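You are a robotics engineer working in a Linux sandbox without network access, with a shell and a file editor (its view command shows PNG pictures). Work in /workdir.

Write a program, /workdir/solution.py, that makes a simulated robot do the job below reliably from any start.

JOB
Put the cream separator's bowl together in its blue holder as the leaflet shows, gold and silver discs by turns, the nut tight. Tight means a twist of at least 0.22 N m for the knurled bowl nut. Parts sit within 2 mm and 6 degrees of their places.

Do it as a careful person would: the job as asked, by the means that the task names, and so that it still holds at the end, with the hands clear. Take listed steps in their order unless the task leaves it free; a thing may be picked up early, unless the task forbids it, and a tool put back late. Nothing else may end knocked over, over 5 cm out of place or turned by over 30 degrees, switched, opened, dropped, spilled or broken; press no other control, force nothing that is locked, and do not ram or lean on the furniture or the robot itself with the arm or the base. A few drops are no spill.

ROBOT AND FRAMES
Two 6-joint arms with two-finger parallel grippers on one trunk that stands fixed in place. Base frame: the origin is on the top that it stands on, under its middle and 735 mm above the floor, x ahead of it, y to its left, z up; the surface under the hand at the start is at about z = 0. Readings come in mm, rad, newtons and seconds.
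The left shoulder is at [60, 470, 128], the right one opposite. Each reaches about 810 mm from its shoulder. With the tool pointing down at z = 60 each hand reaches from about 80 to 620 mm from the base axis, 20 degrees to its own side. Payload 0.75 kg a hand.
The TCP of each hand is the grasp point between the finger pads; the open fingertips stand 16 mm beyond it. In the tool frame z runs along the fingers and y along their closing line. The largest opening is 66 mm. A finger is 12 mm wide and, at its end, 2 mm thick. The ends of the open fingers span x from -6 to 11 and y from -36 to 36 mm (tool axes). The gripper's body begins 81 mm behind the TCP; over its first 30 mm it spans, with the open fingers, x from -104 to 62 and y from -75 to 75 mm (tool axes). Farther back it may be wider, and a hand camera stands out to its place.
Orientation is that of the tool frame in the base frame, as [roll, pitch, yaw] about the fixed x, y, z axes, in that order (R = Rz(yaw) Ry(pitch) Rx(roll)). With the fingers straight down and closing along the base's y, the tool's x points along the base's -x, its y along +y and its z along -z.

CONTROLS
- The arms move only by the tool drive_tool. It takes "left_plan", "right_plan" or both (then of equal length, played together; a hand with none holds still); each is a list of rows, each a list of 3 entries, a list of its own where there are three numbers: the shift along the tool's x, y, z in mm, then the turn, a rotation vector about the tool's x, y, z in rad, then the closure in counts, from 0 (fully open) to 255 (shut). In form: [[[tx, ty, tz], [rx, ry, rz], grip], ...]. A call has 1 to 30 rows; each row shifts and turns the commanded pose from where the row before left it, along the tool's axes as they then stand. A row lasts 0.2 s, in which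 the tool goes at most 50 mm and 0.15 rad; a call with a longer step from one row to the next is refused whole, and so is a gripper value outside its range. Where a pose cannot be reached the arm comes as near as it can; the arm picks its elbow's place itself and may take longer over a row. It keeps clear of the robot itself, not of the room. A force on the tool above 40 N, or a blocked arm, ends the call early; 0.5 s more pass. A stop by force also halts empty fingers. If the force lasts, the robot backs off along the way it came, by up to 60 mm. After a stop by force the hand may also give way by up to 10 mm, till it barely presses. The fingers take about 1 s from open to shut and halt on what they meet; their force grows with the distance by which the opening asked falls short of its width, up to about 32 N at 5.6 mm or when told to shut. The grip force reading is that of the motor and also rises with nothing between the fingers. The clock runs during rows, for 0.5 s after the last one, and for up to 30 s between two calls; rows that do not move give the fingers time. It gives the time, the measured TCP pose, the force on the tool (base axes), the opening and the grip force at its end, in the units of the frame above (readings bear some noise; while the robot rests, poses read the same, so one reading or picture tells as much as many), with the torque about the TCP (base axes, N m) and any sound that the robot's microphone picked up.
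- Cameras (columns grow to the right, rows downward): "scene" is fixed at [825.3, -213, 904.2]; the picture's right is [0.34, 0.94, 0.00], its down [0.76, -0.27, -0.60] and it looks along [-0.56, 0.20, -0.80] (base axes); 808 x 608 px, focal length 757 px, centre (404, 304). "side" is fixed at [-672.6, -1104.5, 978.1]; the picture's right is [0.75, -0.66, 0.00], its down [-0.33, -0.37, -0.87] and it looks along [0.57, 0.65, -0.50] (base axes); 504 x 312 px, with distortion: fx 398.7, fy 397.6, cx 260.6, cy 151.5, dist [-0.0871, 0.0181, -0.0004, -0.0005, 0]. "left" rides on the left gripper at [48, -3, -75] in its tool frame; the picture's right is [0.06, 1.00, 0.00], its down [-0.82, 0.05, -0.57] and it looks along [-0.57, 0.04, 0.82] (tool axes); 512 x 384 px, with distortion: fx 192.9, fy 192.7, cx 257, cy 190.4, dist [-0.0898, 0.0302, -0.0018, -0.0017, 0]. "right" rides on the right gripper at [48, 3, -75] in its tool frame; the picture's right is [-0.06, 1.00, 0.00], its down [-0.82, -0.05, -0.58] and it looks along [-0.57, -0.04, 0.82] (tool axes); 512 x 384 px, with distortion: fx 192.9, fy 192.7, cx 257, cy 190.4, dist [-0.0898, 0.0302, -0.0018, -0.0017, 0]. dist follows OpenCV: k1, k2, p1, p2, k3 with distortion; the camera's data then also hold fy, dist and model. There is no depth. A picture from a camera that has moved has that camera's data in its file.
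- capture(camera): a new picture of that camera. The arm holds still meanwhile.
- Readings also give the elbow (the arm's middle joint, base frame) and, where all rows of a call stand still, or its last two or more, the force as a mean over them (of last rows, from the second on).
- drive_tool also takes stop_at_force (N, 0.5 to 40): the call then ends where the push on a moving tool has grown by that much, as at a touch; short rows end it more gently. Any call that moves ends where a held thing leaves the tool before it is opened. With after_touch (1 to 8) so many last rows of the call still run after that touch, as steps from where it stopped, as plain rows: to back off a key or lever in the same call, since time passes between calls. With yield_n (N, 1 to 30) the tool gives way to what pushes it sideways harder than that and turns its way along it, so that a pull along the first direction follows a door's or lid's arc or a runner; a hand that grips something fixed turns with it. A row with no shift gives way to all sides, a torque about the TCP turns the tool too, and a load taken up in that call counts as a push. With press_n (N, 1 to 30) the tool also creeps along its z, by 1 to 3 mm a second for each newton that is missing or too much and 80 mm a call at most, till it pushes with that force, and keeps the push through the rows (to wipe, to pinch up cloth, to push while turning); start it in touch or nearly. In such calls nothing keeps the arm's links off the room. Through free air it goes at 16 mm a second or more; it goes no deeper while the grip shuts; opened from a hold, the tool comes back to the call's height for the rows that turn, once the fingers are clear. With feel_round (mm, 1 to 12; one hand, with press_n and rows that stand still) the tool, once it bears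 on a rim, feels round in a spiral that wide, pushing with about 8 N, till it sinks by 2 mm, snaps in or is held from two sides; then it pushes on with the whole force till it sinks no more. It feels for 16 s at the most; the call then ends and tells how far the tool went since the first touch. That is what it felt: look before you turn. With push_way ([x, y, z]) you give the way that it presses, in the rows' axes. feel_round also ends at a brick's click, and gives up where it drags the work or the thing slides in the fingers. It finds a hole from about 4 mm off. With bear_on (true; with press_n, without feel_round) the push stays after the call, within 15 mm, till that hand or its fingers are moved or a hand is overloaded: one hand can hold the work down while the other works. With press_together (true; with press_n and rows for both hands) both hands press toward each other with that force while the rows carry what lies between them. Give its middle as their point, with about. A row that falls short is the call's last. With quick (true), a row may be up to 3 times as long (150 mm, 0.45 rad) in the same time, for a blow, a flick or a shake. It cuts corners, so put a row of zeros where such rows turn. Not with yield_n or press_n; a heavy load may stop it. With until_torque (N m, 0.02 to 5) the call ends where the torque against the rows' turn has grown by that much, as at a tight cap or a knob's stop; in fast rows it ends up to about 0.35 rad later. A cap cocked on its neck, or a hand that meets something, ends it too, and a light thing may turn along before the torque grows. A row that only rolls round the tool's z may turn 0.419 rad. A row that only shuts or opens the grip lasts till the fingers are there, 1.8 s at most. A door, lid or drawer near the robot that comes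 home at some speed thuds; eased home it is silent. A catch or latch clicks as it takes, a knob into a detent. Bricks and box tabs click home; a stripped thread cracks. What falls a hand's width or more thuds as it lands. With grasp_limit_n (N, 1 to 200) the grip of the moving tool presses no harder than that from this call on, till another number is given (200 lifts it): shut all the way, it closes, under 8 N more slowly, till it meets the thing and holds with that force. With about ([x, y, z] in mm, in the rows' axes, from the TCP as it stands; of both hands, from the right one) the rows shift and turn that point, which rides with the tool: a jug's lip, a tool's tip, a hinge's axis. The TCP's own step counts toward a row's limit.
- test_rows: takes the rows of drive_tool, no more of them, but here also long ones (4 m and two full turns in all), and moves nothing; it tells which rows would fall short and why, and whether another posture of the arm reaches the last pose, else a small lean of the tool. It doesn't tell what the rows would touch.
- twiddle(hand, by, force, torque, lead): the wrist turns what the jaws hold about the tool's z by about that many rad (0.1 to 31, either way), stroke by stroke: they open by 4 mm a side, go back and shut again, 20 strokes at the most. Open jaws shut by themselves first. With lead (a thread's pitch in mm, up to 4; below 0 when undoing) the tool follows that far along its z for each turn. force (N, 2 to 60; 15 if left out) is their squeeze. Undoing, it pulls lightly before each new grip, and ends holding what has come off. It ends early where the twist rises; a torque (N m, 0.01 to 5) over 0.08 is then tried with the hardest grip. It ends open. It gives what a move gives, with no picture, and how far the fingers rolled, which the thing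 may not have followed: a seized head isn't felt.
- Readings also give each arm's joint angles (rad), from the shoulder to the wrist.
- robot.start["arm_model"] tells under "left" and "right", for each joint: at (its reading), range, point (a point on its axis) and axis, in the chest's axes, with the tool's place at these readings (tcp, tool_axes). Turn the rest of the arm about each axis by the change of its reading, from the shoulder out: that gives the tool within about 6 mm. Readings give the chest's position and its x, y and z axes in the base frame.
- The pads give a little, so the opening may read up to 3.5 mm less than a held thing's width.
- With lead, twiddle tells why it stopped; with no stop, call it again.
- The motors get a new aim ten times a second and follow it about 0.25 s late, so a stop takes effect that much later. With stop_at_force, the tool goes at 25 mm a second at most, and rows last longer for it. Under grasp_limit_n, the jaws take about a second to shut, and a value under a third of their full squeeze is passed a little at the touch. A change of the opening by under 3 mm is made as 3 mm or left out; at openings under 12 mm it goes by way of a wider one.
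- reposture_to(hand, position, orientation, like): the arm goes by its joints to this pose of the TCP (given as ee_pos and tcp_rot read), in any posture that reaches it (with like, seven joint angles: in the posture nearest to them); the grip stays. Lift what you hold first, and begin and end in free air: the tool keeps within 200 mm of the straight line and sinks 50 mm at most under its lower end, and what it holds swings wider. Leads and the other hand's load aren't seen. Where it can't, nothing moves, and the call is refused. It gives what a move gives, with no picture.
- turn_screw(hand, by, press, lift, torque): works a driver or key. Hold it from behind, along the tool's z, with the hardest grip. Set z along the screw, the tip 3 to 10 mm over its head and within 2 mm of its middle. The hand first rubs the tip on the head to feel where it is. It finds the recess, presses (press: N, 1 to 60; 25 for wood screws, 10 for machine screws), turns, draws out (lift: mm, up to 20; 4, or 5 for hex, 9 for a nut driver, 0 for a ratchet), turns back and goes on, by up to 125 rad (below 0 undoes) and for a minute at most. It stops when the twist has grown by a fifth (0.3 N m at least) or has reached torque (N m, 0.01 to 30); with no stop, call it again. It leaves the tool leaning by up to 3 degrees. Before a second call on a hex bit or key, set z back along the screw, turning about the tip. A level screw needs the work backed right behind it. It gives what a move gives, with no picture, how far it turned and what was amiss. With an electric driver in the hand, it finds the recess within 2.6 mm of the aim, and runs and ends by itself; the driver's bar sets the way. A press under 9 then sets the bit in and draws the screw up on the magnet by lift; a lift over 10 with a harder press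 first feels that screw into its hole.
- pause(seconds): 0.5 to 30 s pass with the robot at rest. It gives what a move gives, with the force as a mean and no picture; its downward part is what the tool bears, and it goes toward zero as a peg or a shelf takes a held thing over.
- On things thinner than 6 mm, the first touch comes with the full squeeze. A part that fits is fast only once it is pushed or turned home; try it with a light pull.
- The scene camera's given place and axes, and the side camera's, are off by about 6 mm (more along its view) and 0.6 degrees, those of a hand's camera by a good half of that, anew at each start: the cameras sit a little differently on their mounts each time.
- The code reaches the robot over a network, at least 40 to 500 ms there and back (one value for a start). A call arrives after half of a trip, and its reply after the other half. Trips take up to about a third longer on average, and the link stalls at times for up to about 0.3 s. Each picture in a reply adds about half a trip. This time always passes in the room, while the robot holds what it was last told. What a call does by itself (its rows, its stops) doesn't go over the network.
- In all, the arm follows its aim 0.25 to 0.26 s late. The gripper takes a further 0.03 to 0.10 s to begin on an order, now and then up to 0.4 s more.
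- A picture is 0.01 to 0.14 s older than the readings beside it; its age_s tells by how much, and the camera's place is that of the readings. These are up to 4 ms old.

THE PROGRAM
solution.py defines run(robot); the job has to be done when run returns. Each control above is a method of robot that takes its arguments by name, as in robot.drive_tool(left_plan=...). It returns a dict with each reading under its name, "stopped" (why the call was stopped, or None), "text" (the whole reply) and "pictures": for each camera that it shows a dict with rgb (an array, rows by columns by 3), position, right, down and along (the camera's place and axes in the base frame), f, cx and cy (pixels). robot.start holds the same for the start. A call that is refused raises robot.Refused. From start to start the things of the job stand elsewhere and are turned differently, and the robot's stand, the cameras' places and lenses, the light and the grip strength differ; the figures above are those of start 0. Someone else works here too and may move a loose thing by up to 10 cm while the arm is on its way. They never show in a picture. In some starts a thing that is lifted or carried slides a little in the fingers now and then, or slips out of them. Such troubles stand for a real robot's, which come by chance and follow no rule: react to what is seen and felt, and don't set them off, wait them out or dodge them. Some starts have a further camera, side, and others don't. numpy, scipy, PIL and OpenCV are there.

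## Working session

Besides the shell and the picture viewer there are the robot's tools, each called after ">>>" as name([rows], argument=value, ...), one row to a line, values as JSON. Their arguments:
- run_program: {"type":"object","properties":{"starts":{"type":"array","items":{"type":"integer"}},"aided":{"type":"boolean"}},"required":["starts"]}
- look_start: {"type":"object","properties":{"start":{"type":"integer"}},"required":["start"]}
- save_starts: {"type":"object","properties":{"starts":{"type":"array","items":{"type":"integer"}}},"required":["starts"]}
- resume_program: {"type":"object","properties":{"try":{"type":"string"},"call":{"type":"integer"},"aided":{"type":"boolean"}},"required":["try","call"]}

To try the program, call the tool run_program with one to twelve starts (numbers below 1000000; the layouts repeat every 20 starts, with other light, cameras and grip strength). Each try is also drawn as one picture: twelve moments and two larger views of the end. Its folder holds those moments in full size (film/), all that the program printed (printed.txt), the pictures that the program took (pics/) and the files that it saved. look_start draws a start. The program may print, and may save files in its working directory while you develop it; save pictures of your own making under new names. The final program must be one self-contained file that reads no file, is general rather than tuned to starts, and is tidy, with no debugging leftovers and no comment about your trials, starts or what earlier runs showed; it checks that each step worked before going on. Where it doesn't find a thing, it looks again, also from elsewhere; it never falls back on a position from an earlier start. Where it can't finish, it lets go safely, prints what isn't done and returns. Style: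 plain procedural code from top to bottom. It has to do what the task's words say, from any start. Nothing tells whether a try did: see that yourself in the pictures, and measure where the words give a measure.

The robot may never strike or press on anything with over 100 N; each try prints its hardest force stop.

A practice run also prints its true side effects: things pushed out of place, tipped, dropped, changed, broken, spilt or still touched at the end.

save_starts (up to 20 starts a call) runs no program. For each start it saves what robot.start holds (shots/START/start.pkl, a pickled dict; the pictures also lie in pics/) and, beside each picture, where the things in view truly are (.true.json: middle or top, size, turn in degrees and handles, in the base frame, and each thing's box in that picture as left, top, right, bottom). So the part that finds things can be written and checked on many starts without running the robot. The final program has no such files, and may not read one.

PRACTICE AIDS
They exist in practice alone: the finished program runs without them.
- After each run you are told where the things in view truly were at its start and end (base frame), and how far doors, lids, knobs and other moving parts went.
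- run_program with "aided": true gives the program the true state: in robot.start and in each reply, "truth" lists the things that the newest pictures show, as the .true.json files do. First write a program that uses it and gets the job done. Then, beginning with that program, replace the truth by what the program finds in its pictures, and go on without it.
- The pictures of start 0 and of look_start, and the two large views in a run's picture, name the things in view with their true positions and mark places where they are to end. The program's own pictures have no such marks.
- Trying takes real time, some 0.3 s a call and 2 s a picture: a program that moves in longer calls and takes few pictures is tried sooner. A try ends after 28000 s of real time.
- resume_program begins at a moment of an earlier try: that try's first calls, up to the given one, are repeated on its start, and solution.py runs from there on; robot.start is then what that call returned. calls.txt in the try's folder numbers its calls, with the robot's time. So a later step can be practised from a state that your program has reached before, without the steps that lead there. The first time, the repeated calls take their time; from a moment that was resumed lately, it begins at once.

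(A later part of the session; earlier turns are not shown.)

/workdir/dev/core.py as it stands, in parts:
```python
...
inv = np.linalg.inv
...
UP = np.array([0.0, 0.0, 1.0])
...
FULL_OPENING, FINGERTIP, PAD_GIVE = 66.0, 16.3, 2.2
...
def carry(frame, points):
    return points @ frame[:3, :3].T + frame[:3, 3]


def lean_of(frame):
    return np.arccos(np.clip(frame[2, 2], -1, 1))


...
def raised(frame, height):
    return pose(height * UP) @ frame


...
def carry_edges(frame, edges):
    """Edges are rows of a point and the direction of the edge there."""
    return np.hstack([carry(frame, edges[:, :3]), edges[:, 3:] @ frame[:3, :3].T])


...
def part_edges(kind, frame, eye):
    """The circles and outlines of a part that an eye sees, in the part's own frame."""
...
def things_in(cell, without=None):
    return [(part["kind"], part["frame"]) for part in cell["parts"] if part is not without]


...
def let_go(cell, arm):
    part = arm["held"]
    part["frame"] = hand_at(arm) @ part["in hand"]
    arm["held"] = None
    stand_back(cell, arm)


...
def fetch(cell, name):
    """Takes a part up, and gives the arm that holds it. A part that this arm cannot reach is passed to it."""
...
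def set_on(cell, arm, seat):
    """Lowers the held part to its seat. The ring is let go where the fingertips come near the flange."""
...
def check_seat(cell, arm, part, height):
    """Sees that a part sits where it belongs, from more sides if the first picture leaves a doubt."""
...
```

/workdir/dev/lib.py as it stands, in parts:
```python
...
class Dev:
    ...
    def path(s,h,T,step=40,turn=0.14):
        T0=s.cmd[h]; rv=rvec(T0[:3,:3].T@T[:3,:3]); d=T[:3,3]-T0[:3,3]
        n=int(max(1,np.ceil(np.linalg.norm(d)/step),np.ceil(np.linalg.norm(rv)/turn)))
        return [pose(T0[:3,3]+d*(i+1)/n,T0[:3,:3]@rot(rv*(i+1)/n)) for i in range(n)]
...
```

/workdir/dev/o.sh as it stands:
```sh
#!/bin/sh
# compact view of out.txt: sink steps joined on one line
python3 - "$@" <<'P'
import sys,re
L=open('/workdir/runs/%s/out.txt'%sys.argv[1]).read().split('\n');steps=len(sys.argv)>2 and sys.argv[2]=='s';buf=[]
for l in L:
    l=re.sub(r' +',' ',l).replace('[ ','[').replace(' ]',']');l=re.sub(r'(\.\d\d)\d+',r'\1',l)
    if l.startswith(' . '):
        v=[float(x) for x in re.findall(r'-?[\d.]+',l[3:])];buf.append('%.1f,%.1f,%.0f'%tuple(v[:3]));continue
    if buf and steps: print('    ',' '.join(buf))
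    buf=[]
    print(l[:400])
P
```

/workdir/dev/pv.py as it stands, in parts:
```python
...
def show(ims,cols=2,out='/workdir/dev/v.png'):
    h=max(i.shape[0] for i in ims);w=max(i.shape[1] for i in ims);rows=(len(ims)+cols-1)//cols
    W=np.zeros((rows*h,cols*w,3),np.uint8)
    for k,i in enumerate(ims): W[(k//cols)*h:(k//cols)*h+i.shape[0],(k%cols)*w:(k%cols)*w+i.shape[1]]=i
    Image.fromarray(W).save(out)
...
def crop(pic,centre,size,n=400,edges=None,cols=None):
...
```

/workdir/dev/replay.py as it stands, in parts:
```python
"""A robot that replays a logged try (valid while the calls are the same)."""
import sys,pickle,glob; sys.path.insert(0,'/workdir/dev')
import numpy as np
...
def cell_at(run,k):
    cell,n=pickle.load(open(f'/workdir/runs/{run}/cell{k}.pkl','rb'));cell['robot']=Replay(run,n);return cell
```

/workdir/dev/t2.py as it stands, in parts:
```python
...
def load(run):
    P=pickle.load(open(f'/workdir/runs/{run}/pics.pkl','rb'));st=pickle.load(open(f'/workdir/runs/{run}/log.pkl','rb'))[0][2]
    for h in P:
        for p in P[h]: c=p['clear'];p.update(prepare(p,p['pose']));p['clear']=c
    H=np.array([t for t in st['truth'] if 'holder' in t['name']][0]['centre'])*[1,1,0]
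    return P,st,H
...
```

>>> run_program(starts=[101,102,103,104,107,108,110,111,112,119], aided=true)

```text
start 101: the program ran to its end; ended at 1505 s after 961 calls; force stops 0; side effects: none; picture: runs/027_start101/film.png
truly, at the start (base frame, mm): bowl spindle middle [457.0, 82.0, 64.0], turned 57.0 degrees; sealing ring middle [415.0, -210.0, 22.0], turned -90.0 degrees; milk distributor middle [367.0, -374.0, 39.0], turned -142.0 degrees; pipped disc middle [340.0, 320.0, 32.0], turned -90.0 degrees; plain disc middle [250.0, 235.0, 32.0], turned -90.0 degrees; pipped disc middle [250.0, 405.0, 32.0], turned -90.0 degrees; plain disc middle [340.0, 235.0, 32.0], turned -90.0 degrees; pipped disc middle [430.0, 320.0, 32.0], turned -90.0 degrees; plain disc middle [340.0, 405.0, 32.0], turned -90.0 degrees; pipped disc middle [430.0, 235.0, 32.0], turned -90.0 degrees; plain disc middle [250.0, 320.0, 32.0], turned -90.0 degrees; necked top disc middle [430.0, 405.0, 39.0], turned -90.0 degrees; bowl hood middle [239.0, -124.0, 46.0], turned -179.0 degrees; knurled bowl nut middle [263.0, -201.0, 18.0], turned 132.0 degrees; separator bowl holder middle [335.0, 65.0, 24.0], turned -90.0 degrees; separator parts board middle [345.0, 65.0, 20.0], turned -90.0 degrees
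truly, at the end (base frame, mm): bowl spindle middle [335.0, 65.0, 83.0], turned 88.0 degrees; sealing ring middle [335.0, 65.0, 49.0], turned -120.0 degrees; milk distributor middle [335.0, 65.0, 83.0], turned -73.0 degrees; pipped disc middle [336.0, 66.0, 73.0], turned -133.0 degrees; plain disc middle [336.0, 66.0, 77.0], turned -94.0 degrees; pipped disc middle [336.0, 65.0, 91.0], turned -125.0 degrees; plain disc middle [336.0, 65.0, 68.0], turned -105.0 degrees; pipped disc middle [336.0, 65.0, 82.0], turned -137.0 degrees; plain disc middle [336.0, 65.0, 95.0], turned -134.0 degrees; pipped disc middle [335.0, 66.0, 64.0], turned -138.0 degrees; plain disc middle [335.0, 65.0, 86.0], turned -116.0 degrees; necked top disc middle [336.0, 65.0, 107.0], turned -136.0 degrees; bowl hood middle [336.0, 65.0, 89.0], turned -159.0 degrees; knurled bowl nut middle [335.0, 65.0, 135.0], turned 50.0 degrees; separator bowl holder middle [335.0, 65.0, 24.0], turned -90.0 degrees; separator parts board middle [345.0, 65.0, 20.0], turned -90.0 degrees
None calls 962 cpu 95

start 102: the program ran to its end; ended at 1372 s after 736 calls; force stops 0; side effects: none; picture: runs/027_start102/film.png
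truly, at the start (base frame, mm): bowl spindle middle [360.0, -206.0, 64.0], turned 96.0 degrees; sealing ring middle [415.0, -360.0, 22.0], turned -90.0 degrees; milk distributor middle [481.0, -519.0, 39.0], turned 5.0 degrees; pipped disc middle [340.0, 170.0, 32.0], turned -90.0 degrees; plain disc middle [250.0, 85.0, 32.0], turned -90.0 degrees; pipped disc middle [250.0, 255.0, 32.0], turned -90.0 degrees; plain disc middle [340.0, 85.0, 32.0], turned -90.0 degrees; pipped disc middle [430.0, 170.0, 32.0], turned -90.0 degrees; plain disc middle [340.0, 255.0, 32.0], turned -90.0 degrees; pipped disc middle [430.0, 85.0, 32.0], turned -90.0 degrees; plain disc middle [250.0, 170.0, 32.0], turned -90.0 degrees; necked top disc middle [430.0, 255.0, 39.0], turned -90.0 degrees; bowl hood middle [234.0, -229.0, 46.0], turned -34.0 degrees; knurled bowl nut middle [269.0, -353.0, 18.0], turned 145.0 degrees; separator bowl holder middle [335.0, -85.0, 24.0], turned -90.0 degrees; separator parts board middle [345.0, -85.0, 20.0], turned -90.0 degrees
truly, at the end (base frame, mm): bowl spindle middle [335.0, -85.0, 83.0], turned 87.0 degrees; sealing ring middle [335.0, -85.0, 49.0], turned -130.0 degrees; milk distributor middle [335.0, -85.0, 83.0], turned 74.0 degrees; pipped disc middle [336.0, -85.0, 73.0], turned -83.0 degrees; plain disc middle [336.0, -85.0, 77.0], turned -106.0 degrees; pipped disc middle [336.0, -86.0, 91.0], turned -83.0 degrees; plain disc middle [336.0, -85.0, 68.0], turned -106.0 degrees; pipped disc middle [336.0, -85.0, 82.0], turned -106.0 degrees; plain disc middle [336.0, -86.0, 95.0], turned -90.0 degrees; pipped disc middle [335.0, -85.0, 64.0], turned -106.0 degrees; plain disc middle [336.0, -85.0, 86.0], turned -67.0 degrees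; necked top disc middle [336.0, -86.0, 107.0], turned -103.0 degrees; bowl hood middle [336.0, -85.0, 89.0], turned -41.0 degrees; knurled bowl nut middle [335.0, -85.0, 135.0], turned -1.0 degrees; separator bowl holder middle [335.0, -85.0, 24.0], turned -90.0 degrees; separator parts board middle [345.0, -85.0, 20.0], turned -90.0 degrees
None calls 737 cpu 107

start 103: the program ran to its end; ended at 627 s after 394 calls; force stops 0; side effects: none; picture: runs/027_start103/film.png
truly, at the start (base frame, mm): bowl spindle middle [459.0, -94.0, 64.0], turned -40.0 degrees; sealing ring middle [415.0, -310.0, 22.0], turned -90.0 degrees; milk distributor middle [307.0, -433.0, 39.0], turned 68.0 degrees; pipped disc middle [340.0, 220.0, 32.0], turned -90.0 degrees; plain disc middle [250.0, 135.0, 32.0], turned -90.0 degrees; pipped disc middle [250.0, 305.0, 32.0], turned -90.0 degrees; plain disc middle [340.0, 135.0, 32.0], turned -90.0 degrees; pipped disc middle [430.0, 220.0, 32.0], turned -90.0 degrees; plain disc middle [340.0, 305.0, 32.0], turned -90.0 degrees; pipped disc middle [430.0, 135.0, 32.0], turned -90.0 degrees; plain disc middle [250.0, 220.0, 32.0], turned -90.0 degrees; necked top disc middle [430.0, 305.0, 39.0], turned -90.0 degrees; bowl hood middle [222.0, -207.0, 46.0], turned -67.0 degrees; knurled bowl nut middle [292.0, -302.0, 18.0], turned 45.0 degrees; separator bowl holder middle [335.0, -35.0, 24.0], turned -90.0 degrees; separator parts board middle [345.0, -35.0, 20.0], turned -90.0 degrees
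truly, at the end (base frame, mm): bowl spindle middle [335.0, -36.0, 83.0], turned 0.0 degrees; sealing ring middle [334.0, -37.0, 52.0], turned -124.0 degrees; milk distributor middle [307.0, -433.0, 39.0], turned 68.0 degrees; pipped disc middle [340.0, 220.0, 32.0], turned -90.0 degrees; plain disc middle [250.0, 135.0, 32.0], turned -90.0 degrees; pipped disc middle [250.0, 305.0, 32.0], turned -90.0 degrees; plain disc middle [340.0, 135.0, 32.0], turned -90.0 degrees; pipped disc middle [430.0, 220.0, 32.0], turned -90.0 degrees; plain disc middle [340.0, 305.0, 32.0], turned -90.0 degrees; pipped disc middle [430.0, 135.0, 32.0], turned -90.0 degrees; plain disc middle [250.0, 220.0, 32.0], turned -90.0 degrees; necked top disc middle [430.0, 305.0, 39.0], turned -90.0 degrees; bowl hood middle [222.0, -207.0, 46.0], turned -67.0 degrees; knurled bowl nut middle [292.0, -302.0, 18.0], turned 45.0 degrees; separator bowl holder middle [335.0, -35.0, 24.0], turned -90.0 degrees; separator parts board middle [345.0, -35.0, 20.0], turned -90.0 degrees
None calls 395 cpu 136

start 104: the program ran to its end; ended at 1253 s after 763 calls; force stops 0; side effects: none; picture: runs/027_start104/film.png
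truly, at the start (base frame, mm): bowl spindle middle [327.0, -188.0, 64.0], turned -75.0 degrees; sealing ring middle [415.0, -260.0, 22.0], turned -90.0 degrees; milk distributor middle [489.0, -384.0, 39.0], turned -140.0 degrees; pipped disc middle [340.0, 270.0, 32.0], turned -90.0 degrees; plain disc middle [250.0, 185.0, 32.0], turned -90.0 degrees; pipped disc middle [250.0, 355.0, 32.0], turned -90.0 degrees; plain disc middle [340.0, 185.0, 32.0], turned -90.0 degrees; pipped disc middle [430.0, 270.0, 32.0], turned -90.0 degrees; plain disc middle [340.0, 355.0, 32.0], turned -90.0 degrees; pipped disc middle [430.0, 185.0, 32.0], turned -90.0 degrees; plain disc middle [250.0, 270.0, 32.0], turned -90.0 degrees; necked top disc middle [430.0, 355.0, 39.0], turned -90.0 degrees; bowl hood middle [198.0, -115.0, 46.0], turned -165.0 degrees; knurled bowl nut middle [285.0, -295.0, 18.0], turned -90.0 degrees; separator bowl holder middle [335.0, 15.0, 24.0], turned -90.0 degrees; separator parts board middle [345.0, 15.0, 20.0], turned -90.0 degrees
truly, at the end (base frame, mm): bowl spindle middle [335.0, 15.0, 83.0], turned -92.0 degrees; sealing ring middle [335.0, 14.0, 49.0], turned -123.0 degrees; milk distributor middle [335.0, 15.0, 83.0], turned -107.0 degrees; pipped disc middle [335.0, 15.0, 73.0], turned -118.0 degrees; plain disc middle [335.0, 15.0, 77.0], turned -95.0 degrees; pipped disc middle [335.0, 15.0, 91.0], turned -116.0 degrees; plain disc middle [335.0, 16.0, 68.0], turned -106.0 degrees; pipped disc middle [335.0, 15.0, 82.0], turned -105.0 degrees; plain disc middle [336.0, 15.0, 95.0], turned -133.0 degrees; plain disc middle [336.0, 14.0, 86.0], turned -105.0 degrees; necked top disc middle [336.0, 15.0, 107.0], turned -136.0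 degrees; bowl hood middle [335.0, 15.0, 89.0], turned -176.0 degrees; knurled bowl nut middle [335.0, 15.0, 135.0], turned -96.0 degrees; separator parts board middle [345.0, 15.0, 20.0], turned -90.0 degrees; separator bowl holder middle [335.0, 15.0, 24.0], turned -90.0 degrees
None calls 764 cpu 85

start 107: the program ran to its end; ended at 1243 s after 764 calls; force stops 0; side effects: none; picture: runs/027_start107/film.png
truly, at the start (base frame, mm): bowl spindle middle [415.0, -255.0, 64.0], turned -90.0 degrees; sealing ring middle [415.0, -360.0, 22.0], turned -90.0 degrees; milk distributor middle [317.0, -309.0, 39.0], turned 143.0 degrees; pipped disc middle [340.0, 170.0, 32.0], turned -90.0 degrees; plain disc middle [250.0, 85.0, 32.0], turned -90.0 degrees; pipped disc middle [250.0, 255.0, 32.0], turned -90.0 degrees; plain disc middle [340.0, 85.0, 32.0], turned -90.0 degrees; pipped disc middle [430.0, 170.0, 32.0], turned -90.0 degrees; plain disc middle [340.0, 255.0, 32.0], turned -90.0 degrees; pipped disc middle [430.0, 85.0, 32.0], turned -90.0 degrees; plain disc middle [250.0, 170.0, 32.0], turned -90.0 degrees; necked top disc middle [430.0, 255.0, 39.0], turned -90.0 degrees; bowl hood middle [175.0, -241.0, 43.0], turned -26.0 degrees; knurled bowl nut middle [289.0, -430.0, 18.0], turned -64.0 degrees; separator bowl holder middle [335.0, -85.0, 24.0], turned -90.0 degrees; separator parts board middle [345.0, -85.0, 20.0], turned -90.0 degrees
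truly, at the end (base frame, mm): bowl spindle middle [335.0, -85.0, 83.0], turned -92.0 degrees; sealing ring middle [335.0, -86.0, 49.0], turned -130.0 degrees; milk distributor middle [335.0, -85.0, 83.0], turned 157.0 degrees; pipped disc middle [336.0, -85.0, 73.0], turned -84.0 degrees; plain disc middle [335.0, -85.0, 77.0], turned -109.0 degrees; pipped disc middle [336.0, -85.0, 91.0], turned -144.0 degrees; plain disc middle [335.0, -84.0, 68.0], turned -113.0 degrees; pipped disc middle [335.0, -85.0, 82.0], turned -85.0 degrees; plain disc middle [335.0, -85.0, 95.0], turned -157.0 degrees; pipped disc middle [335.0, -85.0, 64.0], turned -112.0 degrees; plain disc middle [335.0, -85.0, 86.0], turned -54.0 degrees; necked top disc middle [335.0, -85.0, 107.0], turned -157.0 degrees; bowl hood middle [336.0, -85.0, 89.0], turned -44.0 degrees; knurled bowl nut middle [335.0, -85.0, 135.0], turned 169.0 degrees; separator bowl holder middle [335.0, -85.0, 24.0], turned -90.0 degrees; separator parts board middle [345.0, -85.0, 20.0], turned -90.0 degrees
None calls 765 cpu 114

start 108: the program ran to its end; ended at 1225 s after 714 calls; force stops 0; side effects: none; picture: runs/027_start108/film.png
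truly, at the start (base frame, mm): bowl spindle middle [458.0, -167.0, 64.0], turned -158.0 degrees; sealing ring middle [415.0, -260.0, 22.0], turned -90.0 degrees; milk distributor middle [332.0, -368.0, 39.0], turned 51.0 degrees; pipped disc middle [340.0, 270.0, 32.0], turned -90.0 degrees; plain disc middle [250.0, 185.0, 32.0], turned -90.0 degrees; pipped disc middle [250.0, 355.0, 32.0], turned -90.0 degrees; plain disc middle [340.0, 185.0, 32.0], turned -90.0 degrees; pipped disc middle [430.0, 270.0, 32.0], turned -90.0 degrees; plain disc middle [340.0, 355.0, 32.0], turned -90.0 degrees; pipped disc middle [430.0, 185.0, 32.0], turned -90.0 degrees; plain disc middle [250.0, 270.0, 32.0], turned -90.0 degrees; necked top disc middle [430.0, 355.0, 39.0], turned -90.0 degrees; bowl hood middle [285.0, -220.0, 46.0], turned 18.0 degrees; knurled bowl nut middle [285.0, -295.0, 18.0], turned -90.0 degrees; separator bowl holder middle [335.0, 15.0, 24.0], turned -90.0 degrees; separator parts board middle [345.0, 15.0, 20.0], turned -90.0 degrees
truly, at the end (base frame, mm): bowl spindle middle [335.0, 15.0, 83.0], turned -92.0 degrees; sealing ring middle [334.0, 15.0, 49.0], turned -123.0 degrees; milk distributor middle [335.0, 15.0, 83.0], turned 90.0 degrees; pipped disc middle [335.0, 16.0, 73.0], turned -115.0 degrees; plain disc middle [335.0, 15.0, 77.0], turned -95.0 degrees; pipped disc middle [335.0, 15.0, 91.0], turned -117.0 degrees; plain disc middle [335.0, 16.0, 68.0], turned -105.0 degrees; pipped disc middle [334.0, 15.0, 82.0], turned -115.0 degrees; plain disc middle [335.0, 15.0, 95.0], turned -131.0 degrees; pipped disc middle [334.0, 15.0, 64.0], turned -116.0 degrees; plain disc middle [335.0, 15.0, 86.0], turned -105.0 degrees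; necked top disc middle [335.0, 15.0, 107.0], turned -130.0 degrees; bowl hood middle [335.0, 15.0, 89.0], turned 30.0 degrees; knurled bowl nut middle [335.0, 15.0, 135.0], turned -59.0 degrees; separator parts board middle [345.0, 15.0, 20.0], turned -90.0 degrees; separator bowl holder middle [335.0, 15.0, 24.0], turned -90.0 degrees
None calls 715 cpu 82

start 110: the program ran to its end; ended at 728 s after 394 calls; force stops 0; side effects: none; picture: runs/027_start110/film.png
truly, at the start (base frame, mm): bowl spindle middle [458.0, -178.0, 64.0], turned -8.0 degrees; sealing ring middle [415.0, -260.0, 22.0], turned -90.0 degrees; milk distributor middle [476.0, -443.0, 35.0], turned -32.0 degrees; pipped disc middle [340.0, 270.0, 32.0], turned -90.0 degrees; plain disc middle [250.0, 185.0, 32.0], turned -90.0 degrees; pipped disc middle [250.0, 355.0, 32.0], turned -90.0 degrees; plain disc middle [340.0, 185.0, 32.0], turned -90.0 degrees; pipped disc middle [430.0, 270.0, 32.0], turned -90.0 degrees; plain disc middle [340.0, 355.0, 32.0], turned -90.0 degrees; pipped disc middle [430.0, 185.0, 32.0], turned -90.0 degrees; plain disc middle [250.0, 270.0, 32.0], turned -90.0 degrees; necked top disc middle [430.0, 355.0, 39.0], turned -90.0 degrees; bowl hood middle [210.0, -165.0, 46.0], turned -140.0 degrees; knurled bowl nut middle [260.0, -312.0, 18.0], turned -73.0 degrees; separator bowl holder middle [335.0, 15.0, 24.0], turned -90.0 degrees; separator parts board middle [345.0, 15.0, 20.0], turned -90.0 degrees
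truly, at the end (base frame, mm): bowl spindle middle [335.0, 14.0, 83.0], turned 0.0 degrees; sealing ring middle [335.0, 14.0, 50.0], turned -119.0 degrees; milk distributor middle [476.0, -443.0, 35.0], turned -32.0 degrees; pipped disc middle [340.0, 270.0, 32.0], turned -90.0 degrees; plain disc middle [250.0, 185.0, 32.0], turned -90.0 degrees; pipped disc middle [250.0, 355.0, 32.0], turned -90.0 degrees; plain disc middle [340.0, 185.0, 32.0], turned -90.0 degrees; pipped disc middle [430.0, 270.0, 32.0], turned -90.0 degrees; plain disc middle [340.0, 355.0, 32.0], turned -90.0 degrees; pipped disc middle [430.0, 185.0, 32.0], turned -90.0 degrees; plain disc middle [250.0, 270.0, 32.0], turned -90.0 degrees; necked top disc middle [430.0, 355.0, 39.0], turned -90.0 degrees; bowl hood middle [210.0, -165.0, 46.0], turned -140.0 degrees; knurled bowl nut middle [260.0, -312.0, 18.0], turned -73.0 degrees
None calls 395 cpu 138

start 111: the program ran to its end; ended at 1165 s after 716 calls; force stops 0; side effects: none; picture: runs/027_start111/film.png
truly, at the start (base frame, mm): bowl spindle middle [452.0, -179.0, 64.0], turned -20.0 degrees; sealing ring middle [415.0, -360.0, 22.0], turned -90.0 degrees; milk distributor middle [508.0, -463.0, 36.0], turned 55.0 degrees; pipped disc middle [340.0, 170.0, 32.0], turned -90.0 degrees; plain disc middle [250.0, 85.0, 32.0], turned -90.0 degrees; pipped disc middle [250.0, 255.0, 32.0], turned -90.0 degrees; plain disc middle [340.0, 85.0, 32.0], turned -90.0 degrees; pipped disc middle [430.0, 170.0, 32.0], turned -90.0 degrees; plain disc middle [340.0, 255.0, 32.0], turned -90.0 degrees; pipped disc middle [430.0, 85.0, 32.0], turned -90.0 degrees; plain disc middle [250.0, 170.0, 32.0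], turned -90.0 degrees; necked top disc middle [430.0, 255.0, 39.0], turned -90.0 degrees; bowl hood middle [245.0, -215.0, 46.0], turned 95.0 degrees; knurled bowl nut middle [288.0, -511.0, 18.0], turned -77.0 degrees; separator bowl holder middle [335.0, -85.0, 24.0], turned -90.0 degrees; separator parts board middle [345.0, -85.0, 20.0], turned -90.0 degrees
truly, at the end (base frame, mm): bowl spindle middle [335.0, -85.0, 83.0], turned -2.0 degrees; sealing ring middle [334.0, -85.0, 49.0], turned -131.0 degrees; milk distributor middle [335.0, -85.0, 83.0], turned 127.0 degrees; pipped disc middle [336.0, -84.0, 73.0], turned -81.0 degrees; plain disc middle [335.0, -85.0, 77.0], turned -104.0 degrees; pipped disc middle [335.0, -84.0, 91.0], turned -143.0 degrees; plain disc middle [336.0, -84.0, 68.0], turned -111.0 degrees; pipped disc middle [335.0, -85.0, 82.0], turned -82.0 degrees; plain disc middle [335.0, -84.0, 95.0], turned -158.0 degrees; pipped disc middle [335.0, -84.0, 64.0], turned -113.0 degrees; plain disc middle [335.0, -84.0, 86.0], turned -53.0 degrees; necked top disc middle [335.0, -85.0, 107.0], turned -158.0 degrees; bowl hood middle [335.0, -84.0, 89.0], turned 88.0 degrees; knurled bowl nut middle [335.0, -85.0, 135.0], turned -133.0 degrees; separator bowl holder middle [335.0, -85.0, 24.0], turned -90.0 degrees; separator parts board middle [345.0, -85.0, 20.0], turned -90.0 degrees
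None calls 717 cpu 107

start 112: the program ran to its end; ended at 1495 s after 812 calls; force stops 0; side effects: none; picture: runs/027_start112/film.png
truly, at the start (base frame, mm): bowl spindle middle [365.0, -139.0, 64.0], turned -29.0 degrees; sealing ring middle [415.0, -260.0, 22.0], turned -90.0 degrees; milk distributor middle [436.0, -439.0, 36.0], turned -72.0 degrees; pipped disc middle [340.0, 270.0, 32.0], turned -90.0 degrees; plain disc middle [250.0, 185.0, 32.0], turned -90.0 degrees; pipped disc middle [250.0, 355.0, 32.0], turned -90.0 degrees; plain disc middle [340.0, 185.0, 32.0], turned -90.0 degrees; pipped disc middle [430.0, 270.0, 32.0], turned -90.0 degrees; plain disc middle [340.0, 355.0, 32.0], turned -90.0 degrees; pipped disc middle [430.0, 185.0, 32.0], turned -90.0 degrees; plain disc middle [250.0, 270.0, 32.0], turned -90.0 degrees; necked top disc middle [430.0, 355.0, 39.0], turned -90.0 degrees; bowl hood middle [226.0, -157.0, 46.0], turned -43.0 degrees; knurled bowl nut middle [293.0, -333.0, 18.0], turned 87.0 degrees; separator bowl holder middle [335.0, 15.0, 24.0], turned -90.0 degrees; separator parts board middle [345.0, 15.0, 20.0], turned -90.0 degrees
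truly, at the end (base frame, mm): bowl spindle middle [335.0, 15.0, 83.0], turned -2.0 degrees; sealing ring middle [335.0, 15.0, 49.0], turned -126.0 degrees; milk distributor middle [335.0, 15.0, 83.0], turned -22.0 degrees; pipped disc middle [335.0, 15.0, 73.0], turned -115.0 degrees; plain disc middle [336.0, 14.0, 77.0], turned -93.0 degrees; pipped disc middle [335.0, 14.0, 91.0], turned -115.0 degrees; plain disc middle [336.0, 14.0, 68.0], turned -103.0 degrees; pipped disc middle [335.0, 14.0, 82.0], turned -103.0 degrees; plain disc middle [335.0, 14.0, 95.0], turned -128.0 degrees; pipped disc middle [334.0, 15.0, 64.0], turned -111.0 degrees; plain disc middle [336.0, 14.0, 86.0], turned -105.0 degrees; necked top disc middle [335.0, 14.0, 107.0], turned -129.0 degrees; bowl hood middle [334.0, 14.0, 89.0], turned -62.0 degrees; knurled bowl nut middle [335.0, 15.0, 135.0], turned 27.0 degrees; separator parts board middle [345.0, 15.0, 20.0], turned -90.0 degrees; separator bowl holder middle [335.0, 15.0, 24.0], turned -90.0 degrees
None calls 813 cpu 85

start 119: the program ran to its end; ended at 1404 s after 771 calls; force stops 0; side effects: none; picture: runs/027_start119/film.png
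truly, at the start (base frame, mm): bowl spindle middle [369.0, -68.0, 64.0], turned 51.0 degrees; sealing ring middle [415.0, -210.0, 22.0], turned -90.0 degrees; milk distributor middle [519.0, -224.0, 30.0], turned 12.0 degrees; pipped disc middle [340.0, 320.0, 32.0], turned -90.0 degrees; plain disc middle [250.0, 235.0, 32.0], turned -90.0 degrees; pipped disc middle [250.0, 405.0, 32.0], turned -90.0 degrees; plain disc middle [340.0, 235.0, 32.0], turned -90.0 degrees; pipped disc middle [430.0, 320.0, 32.0], turned -90.0 degrees; plain disc middle [340.0, 405.0, 32.0], turned -90.0 degrees; pipped disc middle [430.0, 235.0, 32.0], turned -90.0 degrees; plain disc middle [250.0, 320.0, 32.0], turned -90.0 degrees; necked top disc middle [430.0, 405.0, 39.0], turned -90.0 degrees; bowl hood middle [297.0, -339.0, 46.0], turned 58.0 degrees; knurled bowl nut middle [260.0, -137.0, 18.0], turned -108.0 degrees; separator bowl holder middle [335.0, 65.0, 24.0], turned -90.0 degrees; separator parts board middle [345.0, 65.0, 20.0], turned -90.0 degrees
truly, at the end (base frame, mm): bowl spindle middle [335.0, 65.0, 83.0], turned 88.0 degrees; sealing ring middle [335.0, 64.0, 49.0], turned -121.0 degrees; milk distributor middle [335.0, 65.0, 83.0], turned 47.0 degrees; pipped disc middle [335.0, 66.0, 73.0], turned -127.0 degrees; plain disc middle [335.0, 66.0, 77.0], turned -103.0 degrees; pipped disc middle [335.0, 66.0, 91.0], turned -126.0 degrees; plain disc middle [335.0, 66.0, 68.0], turned -113.0 degrees; pipped disc middle [335.0, 66.0, 82.0], turned -136.0 degrees; plain disc middle [335.0, 65.0, 95.0], turned -134.0 degrees; pipped disc middle [336.0, 65.0, 64.0], turned -138.0 degrees; plain disc middle [335.0, 66.0, 86.0], turned -113.0 degrees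; necked top disc middle [335.0, 65.0, 107.0], turned -135.0 degrees; bowl hood middle [335.0, 66.0, 89.0], turned 84.0 degrees; knurled bowl nut middle [335.0, 65.0, 135.0], turned -170.0 degrees; separator bowl holder middle [335.0, 65.0, 24.0], turned -90.0 degrees; separator parts board middle [345.0, 65.0, 20.0], turned -90.0 degrees
None calls 772 cpu 92
```

```bash
cd /workdir
for s in 101 102 104 107 108 111 112 119; do echo "== $s"; sh dev/o.sh 027_start$s | grep -e Trying -e twists -e bowl\ is -e Stopped -e REFUSED -e 'sits False' -e sound -e clear| cut -c1-170; done
```

```text
== 101
Trying again: the distributor is not on its seat.
Trying again: the distributor is not on its seat.
Trying again: the distributor is not on its seat.
Trying again: the distributor is not on its seat.
twists 0.11 [0. 0.15 0.04 0.07 0.28 0.24 0.34 0.37] 33.0
The bowl is together, and its nut has taken 0.35 N m.
== 102
twists 0.06 [0. 0.12 0.28 0.27 0.09] 32.7
twists 0.06 [0. 0.14 0.45 0.47] 33.5
The bowl is together, and its nut has taken 0.46 N m.
== 104
Trying again: the nut is not in the hand.
twists 0.09 [0. 0.24 0.31 0.31 0.34 0.37] 28.8
The bowl is together, and its nut has taken 0.35 N m.
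== 107
Trying again: the silver disc is not where it was.
twists 0.09 [0. 0.1 0.17 0.4 0.42] 32.9
The bowl is together, and its nut has taken 0.41 N m.
== 108
twists 0.05 [0. 0.27 0.31 0.33 0.37] 20.2
The bowl is together, and its nut has taken 0.35 N m.
== 111
twists 0.08 [0. 0.04 0.28 0.29 0.32 0.39] 33.1
The bowl is together, and its nut has taken 0.35 N m.
== 112
Trying again: the distributor is not on its seat.
twists 0.1 [0. 0.07 0.26 0.31 0.29 0.29 0.38 0.41] 32.8
The bowl is together, and its nut has taken 0.40 N m.
== 119
Trying again: the nut is not where it was.
twists 0.08 [0. 0.22 0.15 0.04] 33.3
twists 0.10 [0. 0.04 0.29 0.42] 32.7
The bowl is together, and its nut has taken 0.36 N m.
```

```bash
cd /workdir; for s in 103 110; do echo "== $s"; sh dev/o.sh 027_start$s | grep -v -e shake -e '^ at' | cut -c1-150 | head -48; done
```

```text
== 103
[] 14
===== 0 spindle # 42
pick spindle right 0.78 0.16 [124.31 -58.84 8.24] 0.0
foot 0.08 0.86
foot 0.08 0.70
 down 20 [-0.76 -0.02 -0.15] 0.00
 down 12 [0.72 0.29 0.61] 0.00
 down 3 [0. -0.28 1.04] 0.01
 down 0.5 [-0.29 -0.38 -0.67] 0.01
sits True spindle [-0.21 -0.16 -0.41] 0.0 0.91
 TRUE #94 bowspi(0,0) 28-137 t0
===== 1 ring # 94
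pick ring right 1.57 0.08 [80.09 -275.42 18.91] 0.0
hold ring 0.70 [-0.57 -0.03 2.95 0.03 -0.06 -0.02] 28.7
hold ring 0.72 [0.03 -0.04 0.01 -0. -0. 0.] 28.7
 down 39 [-0.48 -0.52 -0.04] 0.01
 down 31 [0.5 0.71 0.42] 0.03
 down 23.0 [-0.34 -0.07 -0.04] 0.03
 down 23.0 [-0.34 -0.07 -0.04] 0.03
sits True ring [-1.07 -1.82 1.57] 0.09 0.86
sits True ring [-1.04 -1.8 2.75] 0.06 0.85
Trying again: the ring is not on its seat.
Trying again: the ring is out of reach.
Trying again: no ring was found.
Trying again: no ring was found.
Trying again: no ring was found.
Trying again: no ring was found.
Trying again: no ring was found.
Stopped: the ring could not be set on. Not done: set the ring on, set the distributor on, set the gold disc on, set the silver disc on, set the gold d

== 110
[('top disc', [95.0, 340.0, 26.0], 0.76), ('spindle', [123.0, -193.0, 9.0], 0.76), ('hood', [-125.0, -179.0, 10.0], 0.74), ('silver disc', [5.0, 170.0
===== 0 spindle # 42
pick spindle right 0.58 0.24 [123.32 -192.63 8.72] 0.00
foot -0.71 0.61
foot -0.70 0.49
 down 20 [0.34 -0.27 1.09] 0.00
 down 12 [-0.34 0.24 -0.01] 0.00
 down 3 [-0.38 -0.4 1.36] 0.00
 down 0.5 [-0.42 -0.46 -0.65] 0.01
sits True spindle [0.48 0.15 -0.77] 0.0 0.86
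 TRUE #94 bowspi(0,0) 28-137 t0
===== 1 ring # 94
pick ring right 1.57 0.24 [80.12 -274.62 18.91] 0.0
hold ring 0.82 [-0.87 -1.09 2.3 -0.05 -0.05 0.03] 29.4
hold ring 0.72 [-0.12 0.19 -0.14 0. -0. -0.] 29.4
hold ring 0.68 [-0. 0.02 -0.01 0. 0. -0.] 29.4
 down 39 [-0.51 0.11 -0.56] 0.01
hold ring 0.58 [0.18 -0.22 -0.11 0. -0. -0.] 59.5
 down 31 [-0.17 0.42 0.27] 0.01
 down 23.0 [-0.48 -0.06 0.07] 0.01
 down 23.0 [-0.48 -0.06 0.07] 0.01
sits True ring [-0.51 -1.09 2.08] 0.0 0.75
sits True ring [-0.25 -0.66 -3.69] 0.0 0.80
Trying again: the ring is not on its seat.
Trying again: the ring is out of reach.
Trying again: no ring was found.
Trying again: no ring was found.
Trying again: no ring was found.
Trying again: no ring was found.
Trying again: no ring was found.
Stopped: the ring could not be set on. Not done: set the ring on, set the distributor on, set the gold disc on, set the silver disc on, set the gold d
```

```bash
cd /workdir; for s in 101 112; do echo "== $s"; sh dev/o.sh 027_start$s | sed -n '/== 1 ring/,/== 3 gold/p' | grep -v -e shake -e '^ at' -e '^ down [0-9][0-9][0-9]' | cut -c1-130 | head -48; done
cat > /tmp/r.py <<'P'
import sys,pickle,numpy as np
for run in sys.argv[1:]:
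    L=pickle.load(open(f'/workdir/runs/027_start{run}/log.pkl','rb'))
    n0=pickle.load(open(f'/workdir/runs/027_start{run}/cell1.pkl','rb'))[1]
    print(run,end=': ');last=None
    for i in range(n0,n0+62):
        m,k,r=L[i]
        w=r.get('right_width')
        if w is not None and (last is None or abs(w-last)>0.7): print(f'#{i} w{w} f{r["right_finger_force"]}',end=' ');last=w
        if r.get('truth') and i>n0+28:
            t=[t for t in r['truth'] if 'ring' in t['name']]
            if t: print(f"[#{i} z{t[0]['foot_top_z']} t{t[0]['tilt']}]",end=' ')
    print()
P
cd dev; python3 /tmp/r.py 101 102 103 104 107 108 110 111 112 119 | cut -c1-330
```

```text
== 101
===== 1 ring # 93
pick ring right 1.57 0.4 [80.03 -275.23 18.92] 0.0
hold ring 0.77 [-1.45 -0.28 3.74 -0. -0.05 -0.] 29.6
 down 39 [-0.03 -0.3 -7.69] 0.00
hold ring 0.86 [0.52 0.17 -1.71 0. 0.02 0.01] 59.5
 down 31 [0.34 0.07 0.97] 0.00
 down 23.0 [0.29 -0.36 -0.15] 0.00
 down 23.0 [0.29 -0.36 -0.15] 0.00
sits True ring [-0.7 -0.58 1.91] 0.0 0.60
 TRUE #140 bowspi(0,0) 28-137 t0 searin(-3,-4) 46-59 t7
===== 2 distributor # 140
pick distributor right -0.19 0.56 [31.69 -438.78 9.01] 0.0
 down 25.2 [-1.13 -2.15 -3.79] 0.02
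sits True distributor [0.09 -0.53 4.11] 0.02 0.92
sits True distributor [-0.12 -0.83 4.43] 0.02 0.89
Trying again: the distributor is not on its seat.
pick distributor left -0.98 0.08 [0.61 0.13 57.02] 0.03
hold distributor 0.73 [-0.11 -0.16 -0.11 -0. 0. 0.] 18.9
 down 25.2 [-1.7 2.51 -3.94] 0.05
sits True distributor [-0.02 -0.58 4.48] 0.03 0.78
sits True distributor [-0.33 -0.18 4.63] 0.02 0.80
Trying again: the distributor is not on its seat.
pick distributor left -0.98 0.08 [0.24 1.02 57.69] 0.03
hold distributor 0.67 [-0.17 0. -0.07 0. -0. -0.] 18.9
hold distributor 0.73 [0.02 -0.04 0.01 0. -0.01 -0.] 18.9
 down 25.2 [-1.73 2.7 -4.2] 0.06
sits True distributor [-0.01 -0.52 4.9] 0.03 0.75
sits True distributor [-0.09 -0.02 4.55] 0.00 0.77
Trying again: the distributor is not on its seat.
pick distributor left -0.98 0.08 [0.41 0.82 57.] 0.03
hold distributor 0.72 [-0.36 -0.09 -0.32 0. 0. -0.] 18.9
hold distributor 0.74 [0.06 0.01 -0.11 0. -0. -0.] 18.9
hold distributor 0.73 [0.1 0.01 -0.13 0. -0. -0.] 18.9
 down 25.2 [-1.55 2.56 -3.94] 0.05
sits True distributor [-0.03 0.17 4.47] 0.0 0.75
sits True distributor [-0.23 0.06 4.68] 0.00 0.79
Trying again: the distributor is not on its seat.
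pick distributor left -0.98 0.08 [-0.03 0.64 56.7] 0.02
hold distributor 0.77 [0.22 0.05 -1.22 0. -0. -0.] 18.7
 down 25.2 [-0.3 1.24 -0.45] 0.04
sits True distributor [-0.52 0.33 0.24] 0.0 0.83
 TRUE #421 bowspi(-1,0) 28-137 t0 searin(-1,0) 47-56 t4 mildis(-1,1) 53-113 t0
===== 3 gold disc # 421
== 112
===== 1 ring # 87
pick ring right 1.57 0.24 [80.19 -275.24 19.08] 0.0
hold ring 0.76 [-1.08 -0.99 3.14 -0.03 -0.07 0.01] 29.4
hold ring 0.69 [-0.2 0.27 -0.1 -0. -0. -0.] 29.4
 down 39 [-0.97 -0.77 -10.61] 0.01
hold ring 0.60 [0.13 -0.24 0.03 0. 0. -0.] 59.4
 down 31 [-0.59 0. -0.11] 0.01
 down 23.0 [-0.54 0.22 -0.12] 0.01
 down 23.0 [-0.54 0.22 -0.12] 0.01
sits True ring [0.24 0.01 0.26] 0.0 0.59
 TRUE #134 bowspi(0,-1) 28-137 t0 searin(-2,-4) 47-59 t6
===== 2 distributor # 134
pick distributor right 0.19 0.32 [100.57 -444.86 8.4] 0.32
 down 25.2 [-0.78 -1.68 -2.67] 0.02
sits True distributor [-0.78 -1.38 3.52] 0.02 0.79
sits True distributor [-0.2 -0.18 2.82] 0.00 0.71
Trying again: the distributor is not on its seat.
pick distributor left -0.98 0.24 [-0.57 0.77 57.31] 0.02
hold distributor 0.61 [0.05 0.23 0.08 0. -0.01 -0.] 19.0
hold distributor 0.77 [0.76 -0.23 0.76 -0.01 -0.02 0.] 19.0
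 down 25.2 [-0.97 -0.52 -0.05] 0.00
sits True distributor [0.68 1.73 0.97] 0.0 0.75
 TRUE #238 bowspi(0,0) 28-137 t0 searin(0,0) 47-52 t0 mildis(0,1) 53-113 t0
===== 3 gold disc # 238
101: #94 w65.9 f0.0 #104 w29.6 f5.6 #111 w58.9 f10.0 [#122 z[77.0, 84.0] t2] [#123 z[77.0, 84.0] t2] [#124 z[77.0, 84.0] t2] [#125 z[77.0, 84.0] t2] [#126 z[75.0, 82.0] t2] [#127 z[73.0, 80.0] t2] [#128 z[69.0, 77.0] t2] [#129 z[68.0, 75.0] t2] [#130 z[67.0, 75.0] t2] [#131 z[65.0, 72.0] t2] [#132 z[62.0, 70.0] t2] [#133 z[61.0,
102: #93 w65.6 f0.1 #103 w29.2 f5.8 #110 w57.0 f17.6 #111 w59.6 f8.0 [#121 z[77.0, 88.0] t5] [#122 z[71.0, 82.0] t5] [#123 z[68.0, 79.0] t5] [#124 z[68.0, 79.0] t5] [#125 z[66.0, 77.0] t5] [#126 z[63.0, 74.0] t5] [#127 z[60.0, 71.0] t5] [#128 z[57.0, 69.0] t5] [#129 z[56.0, 67.0] t5] [#130 z[53.0, 64.0] t5] [#131 z[53.0, 64.0] t
103: #95 w65.8 f0.0 #105 w28.7 f7.3 #113 w58.4 f14.1 #114 w59.5 f9.7 [#123 z[78.0, 88.0] t4] [#124 z[74.0, 84.0] t4] [#125 z[68.0, 77.0] t3] [#126 z[67.0, 77.0] t3] [#127 z[66.0, 76.0] t3] [#128 z[63.0, 73.0] t4] [#129 z[60.0, 71.0] t4] [#130 z[59.0, 69.0] t4] [#131 z[57.0, 67.0] t3] [#132 z[54.0, 64.0] t4] [#133 z[52.0, 62.0] t
104: #93 w66.0 f0.0 #103 w29.6 f5.6 #110 w58.9 f10.5 [#121 z[77.0, 86.0] t3] [#122 z[74.0, 82.0] t2] [#123 z[73.0, 82.0] t2] [#124 z[72.0, 80.0] t2] [#125 z[69.0, 78.0] t2] [#126 z[68.0, 77.0] t2] [#127 z[65.0, 74.0] t2] [#128 z[64.0, 73.0] t2] [#129 z[62.0, 70.0] t2] [#130 z[60.0, 68.0] t2] [#131 z[57.0, 65.0] t2] [#132 z[54.0,
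107: #92 w65.9 f0.1 #102 w28.8 f6.4 #110 w58.0 f13.5 #111 w59.4 f9.9 [#120 z[72.0, 85.0] t7] [#121 z[68.0, 82.0] t7] [#122 z[68.0, 82.0] t7] [#123 z[66.0, 79.0] t7] [#124 z[64.0, 77.0] t7] [#125 z[63.0, 76.0] t7] [#126 z[61.0, 74.0] t7] [#127 z[58.0, 71.0] t7] [#128 z[55.0, 69.0] t7] [#129 z[53.0, 66.0] t7] [#130 z[50.0, 63.0] t
108: #91 w65.9 f0.1 #101 w28.9 f6.8 #109 w58.2 f11.1 #110 w59.4 f9.0 [#119 z[71.0, 83.0] t5] [#120 z[66.0, 78.0] t5] [#121 z[66.0, 78.0] t5] [#122 z[65.0, 77.0] t6] [#123 z[63.0, 75.0] t5] [#124 z[60.0, 73.0] t6] [#125 z[59.0, 71.0] t5] [#126 z[59.0, 71.0] t5] [#127 z[57.0, 69.0] t5] [#128 z[55.0, 66.0] t5] [#129 z[51.0, 63.0] t
110: #95 w66.0 f0.2 #105 w29.4 f5.5 #112 w58.3 f8.4 #113 w59.5 f8.2 [#123 z[77.0, 88.0] t4] [#124 z[72.0, 82.0] t4] [#125 z[68.0, 78.0] t4] [#126 z[68.0, 78.0] t4] [#127 z[68.0, 78.0] t4] [#128 z[65.0, 75.0] t4] [#129 z[63.0, 74.0] t4] [#130 z[61.0, 72.0] t4] [#131 z[59.0, 69.0] t4] [#132 z[57.0, 67.0] t4] [#133 z[53.0, 64.0] t4
111: #97 w65.8 f0.1 #107 w29.3 f5.0 #116 w58.7 f15.0 [#125 z[85.0, 95.0] t4] [#126 z[78.0, 88.0] t4] [#127 z[73.0, 83.0] t4] [#128 z[68.0, 78.0] t4] [#129 z[68.0, 78.0] t4] [#130 z[65.0, 76.0] t4] [#131 z[64.0, 75.0] t4] [#132 z[62.0, 73.0] t4] [#133 z[60.0, 71.0] t4] [#134 z[57.0, 67.0] t4] [#135 z[54.0, 65.0] t4] [#136 z[52.0,
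112: #88 w65.8 f0.1 #98 w29.4 f5.9 #105 w58.4 f14.4 #106 w59.4 f9.2 [#116 z[79.0, 89.0] t3] [#117 z[79.0, 89.0] t3] [#118 z[74.0, 85.0] t4] [#119 z[73.0, 83.0] t3] [#120 z[72.0, 82.0] t3] [#121 z[69.0, 79.0] t3] [#122 z[67.0, 77.0] t4] [#123 z[66.0, 76.0] t3] [#124 z[64.0, 74.0] t3] [#125 z[61.0, 71.0] t3] [#126 z[61.0, 71.0] t3
119: #93 w66.0 f0.0 #104 w28.9 f5.6 #111 w58.8 f9.8 #112 w59.5 f7.6 [#121 z[88.0, 94.0] t1] [#122 z[84.0, 89.0] t1] [#123 z[78.0, 84.0] t1] [#124 z[72.0, 78.0] t1] [#125 z[69.0, 74.0] t1] [#126 z[69.0, 74.0] t1] [#127 z[64.0, 70.0] t1] [#128 z[60.0, 66.0] t1] [#129 z[57.0, 63.0] t1] [#130 z[55.0, 61.0] t1] [#131 z[53.0, 59.0] t1
```

```bash
cd /workdir; cat > /tmp/ringdata.py <<'P'
import sys,os; sys.path.insert(0,'/workdir/dev');os.chdir('/tmp')
from replay import *
from pv import *
import core
core.note=lambda *a:None
core.truth=lambda *a:None
def go(run):
    cell=cell_at(run,1);r=cell['robot'];H=np.array([t['centre'] for t in r.L[0][2]['truth'] if 'holder' in t['name']][0])*[1,1,0]
    out=[];ol=core.look
    def look(cell,arm):
        pic=ol(cell,arm);T=[t for t in r.log[-1][2].get('truth',[]) if 'ring' in t['name']]
        p=dict(pic);p['maps']={}
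        out.append(dict(i=r.i,pic=p,width=arm['width'],lens=arm['lens'],held=arm['held'] and arm['held']['in hand'].copy(),T=T and T[0],H=H,axis=cell['axis'],things=[(k,f) for k,f in things_in(cell) if k!='ring']))
        return pic
    core.look=look
    try:
        arm=fetch(cell,'ring');part=arm['held'];set_on(cell,arm,19.0);let_go(cell,arm);check_seat(cell,arm,part,19.0)
    except (End,Trouble) as e: print(run,repr(e))
    core.look=ol
    pickle.dump(out,open(f'/tmp/ring_{run[-3:]}.pkl','wb'))
for s in sys.argv[1:]: go('027_start'+s)
P
(python3 /tmp/ringdata.py 101 102 103 104 107 & python3 /tmp/ringdata.py 108 110 111 112 119; wait)
cat > /tmp/r2.py <<'P'
import sys; sys.path.insert(0,'/workdir/dev')
from pv import *
ims=[]
for s in '101 102 103 104 107 108 110 111 112 119'.split():
    D=pickle.load(open(f'/tmp/ring_{s}.pkl','rb'));print(s,end=' ')
    for d in D[2:7]:
        T=d['T']
        if not T: print('-',end=' | ');continue
        if d['held'] is not None:
            f=d['pic']['pose']@inv(d['lens'])@d['held'];c=carry(f,2.7*UP)
            print('w%d'%d['width'],(np.array(T['centre'])-d['H']-c).round().astype(int),'t',T['tilt'],'%.0f'%np.degrees(lean_of(f)),end=' | ')
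        else: print('END',np.array(T['centre'])-d['H'],T['tilt'],end='')
    print()
print(T)
P
python3 /tmp/r2.py
```

```text
027_start110 Trouble('the ring is not on its seat')
027_start103 Trouble('the ring is not on its seat')
101 w29 [0 0 0] t 1 1 | w29 [-2 -2  3] t 4 1 | w29 [-2 -3  4] t 4 1 | w59 [-2 -3  3] t 2 1 | END [-3. -4. 53.] 7
102 w29 [0 0 1] t 0 0 | w29 [-1 -1  3] t 7 1 | w29 [-1 -1  4] t 6 1 | w59 [-1 -1  4] t 5 1 | END [-1. -1. 50.] 0
103 w28 [0 1 0] t 0 0 | w28 [-1 -1  3] t 4 1 | w28 [-1 -1  3] t 5 0 | w59 [-1  0  3] t 3 1 | END [-1. -2. 52.] 4
104 w29 [ 0 -1  0] t 1 0 | w29 [-2 -2  4] t 5 1 | w29 [-2 -2  4] t 4 1 | w59 [-2 -2  4] t 2 1 | END [-1. -3. 52.] 6
107 w28 [-1  1  0] t 0 0 | w28 [-1 -1  3] t 6 1 | w28 [-1 -1  5] t 7 0 | w59 [-1 -1  6] t 7 0 | END [ 0. -1. 50.] 0
108 w28 [0 0 0] t 1 0 | w28 [-1 -1  4] t 4 1 | w28 [-2 -3  6] t 5 1 | w59 [-1 -3  5] t 5 1 | END [-1.  0. 50.] 0
110 w29 [0 0 0] t 0 0 | w29 [-1 -1  3] t 5 1 | w29 [-1 -2  3] t 5 1 | w59 [-1 -2  3] t 4 1 | END [ 0. -1. 50.] 0
111 w29 [-1 -1  0] t 1 1 | w29 [-1 -1  4] t 6 1 | w29 [-1 -1  4] t 6 0 | w59 [ 0 -1  4] t 4 1 | END [-1. -1. 50.] 0
112 w29 [0 0 0] t 0 1 | w29 [-2 -1  4] t 5 1 | w29 [-2 -2  3] t 5 1 | w59 [-2 -2  4] t 3 1 | END [-2. -4. 53.] 6
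119 w28 [0 0 0] t 0 1 | w28 [-2 -2  1] t 3 1 | w28 [-2 -3  2] t 2 1 | w59 [-2 -3  2] t 1 1 | END [-1.  0. 50.] 0
{'name': 'sealing ring', 'centre': [334.0, 65.0, 50.0], 'size': [60.0, 60.0, 5.0], 'yaw': -118.0, 'tilt': 0, 'foot_top_z': [47.0, 52.0]}
```

```bash
cd /workdir; cat > /tmp/r3.py <<'P'
import sys; sys.path.insert(0,'/workdir/dev')
from pv import *
ims=[]
for s in '107 110'.split():
    D=pickle.load(open(f'/tmp/ring_{s}.pkl','rb'))
    ih=D[2]['held']
    for d in (D[2],D[4],D[5],D[6]):
        hand=d['pic']['pose']@inv(d['lens']);sq=np.diag([1,(d['width']+PAD_GIVE)/60,1,1]);f=hand@ih@sq if d['held'] is not None else raised(d['axis'],19)
        e=[carry_edges(f,part_edges('ring',f,d['pic']['pose'][:3,3])[::2])]
        if d['held'] is not None:
            g=hand@d['held']@sq;e.append(carry_edges(g,part_edges('ring',g,d['pic']['pose'][:3,3])[::2]))
        ims.append(crop(d['pic'],f[:3,3],45,400,e[:1]))
    print([d['i'] for d in D])
show(ims,4)
P
python3 /tmp/r3.py; python3 - <<'P'
import pickle,numpy as np
L=pickle.load(open('/workdir/runs/027_start107/log.pkl','rb'))
for i in range(101,116):
    m,k,r=L[i];T=[t for t in r.get('truth',[]) if 'ring' in t['name']]
    print(i,m,len(k.get('right_plan',[])),r.get('time_s'),r.get('right_ee_pos'),r.get('right_width'),r.get('right_finger_force'),T and (T[0]['centre'],T[0]['size']))
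P
```

```text
[93, 95, 104, 106, 108, 122, 133, 135, 137, 139, 141]
[96, 98, 107, 109, 111, 127, 137, 139, 141, 143, 145]
101 drive_tool 4 174.1 [417.0, -357.3, 31.8] 65.9 0.2 ([415.0, -360.0, 22.0], [60.0, 60.0, 5.0])
102 drive_tool 6 178.5 [414.8, -357.6, 30.5] 28.8 6.4 ([414.0, -360.0, 22.0], [60.0, 60.0, 5.0])
103 drive_tool 10 181.1 [412.1, -359.3, 55.3] 28.8 6.1 ([411.0, -361.0, 46.0], [60.0, 60.0, 5.0])
104 capture 0 None None None None ([411.0, -361.0, 46.0], [60.0, 60.0, 5.0])
105 drive_tool 18 185.5 [336.3, -82.4, 175.7] 28.8 6.0 ([333.0, -87.0, 168.0], [60.0, 60.0, 5.0])
106 capture 0 None None None None ([333.0, -87.0, 168.0], [60.0, 60.0, 5.0])
107 drive_tool 7 187.7 [337.1, -79.4, 156.5] 28.8 6.0 ([333.0, -83.0, 149.0], [60.0, 60.0, 5.0])
108 capture 0 None None None None ([333.0, -83.0, 149.0], [60.0, 60.0, 5.0])
109 drive_tool 5 189.7 [337.6, -80.3, 149.7] 28.8 5.7 ([334.0, -84.0, 143.0], [60.0, 60.0, 5.0])
110 drive_tool 5 191.8 [339.2, -81.7, 142.4] 58.0 13.5 ([335.0, -86.0, 136.0], [60.0, 60.0, 5.0])
111 drive_tool 5 193.4 [339.3, -82.0, 136.4] 59.4 9.9 ([335.0, -86.0, 130.0], [60.0, 60.0, 5.0])
112 drive_tool 5 195.0 [339.2, -81.9, 132.2] 59.4 9.8 ([335.0, -86.0, 125.0], [60.0, 60.0, 5.0])
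113 drive_tool 5 196.6 [338.4, -83.8, 123.7] 59.4 9.6 ([334.0, -87.0, 117.0], [60.0, 60.0, 5.0])
114 drive_tool 5 198.3 [339.2, -82.6, 120.8] 59.4 9.3 ([335.0, -86.0, 114.0], [60.0, 60.0, 5.0])
115 drive_tool 5 199.9 [339.6, -81.9, 115.7] 59.4 10.0 ([335.0, -85.0, 109.0], [60.0, 60.0, 5.0])
```

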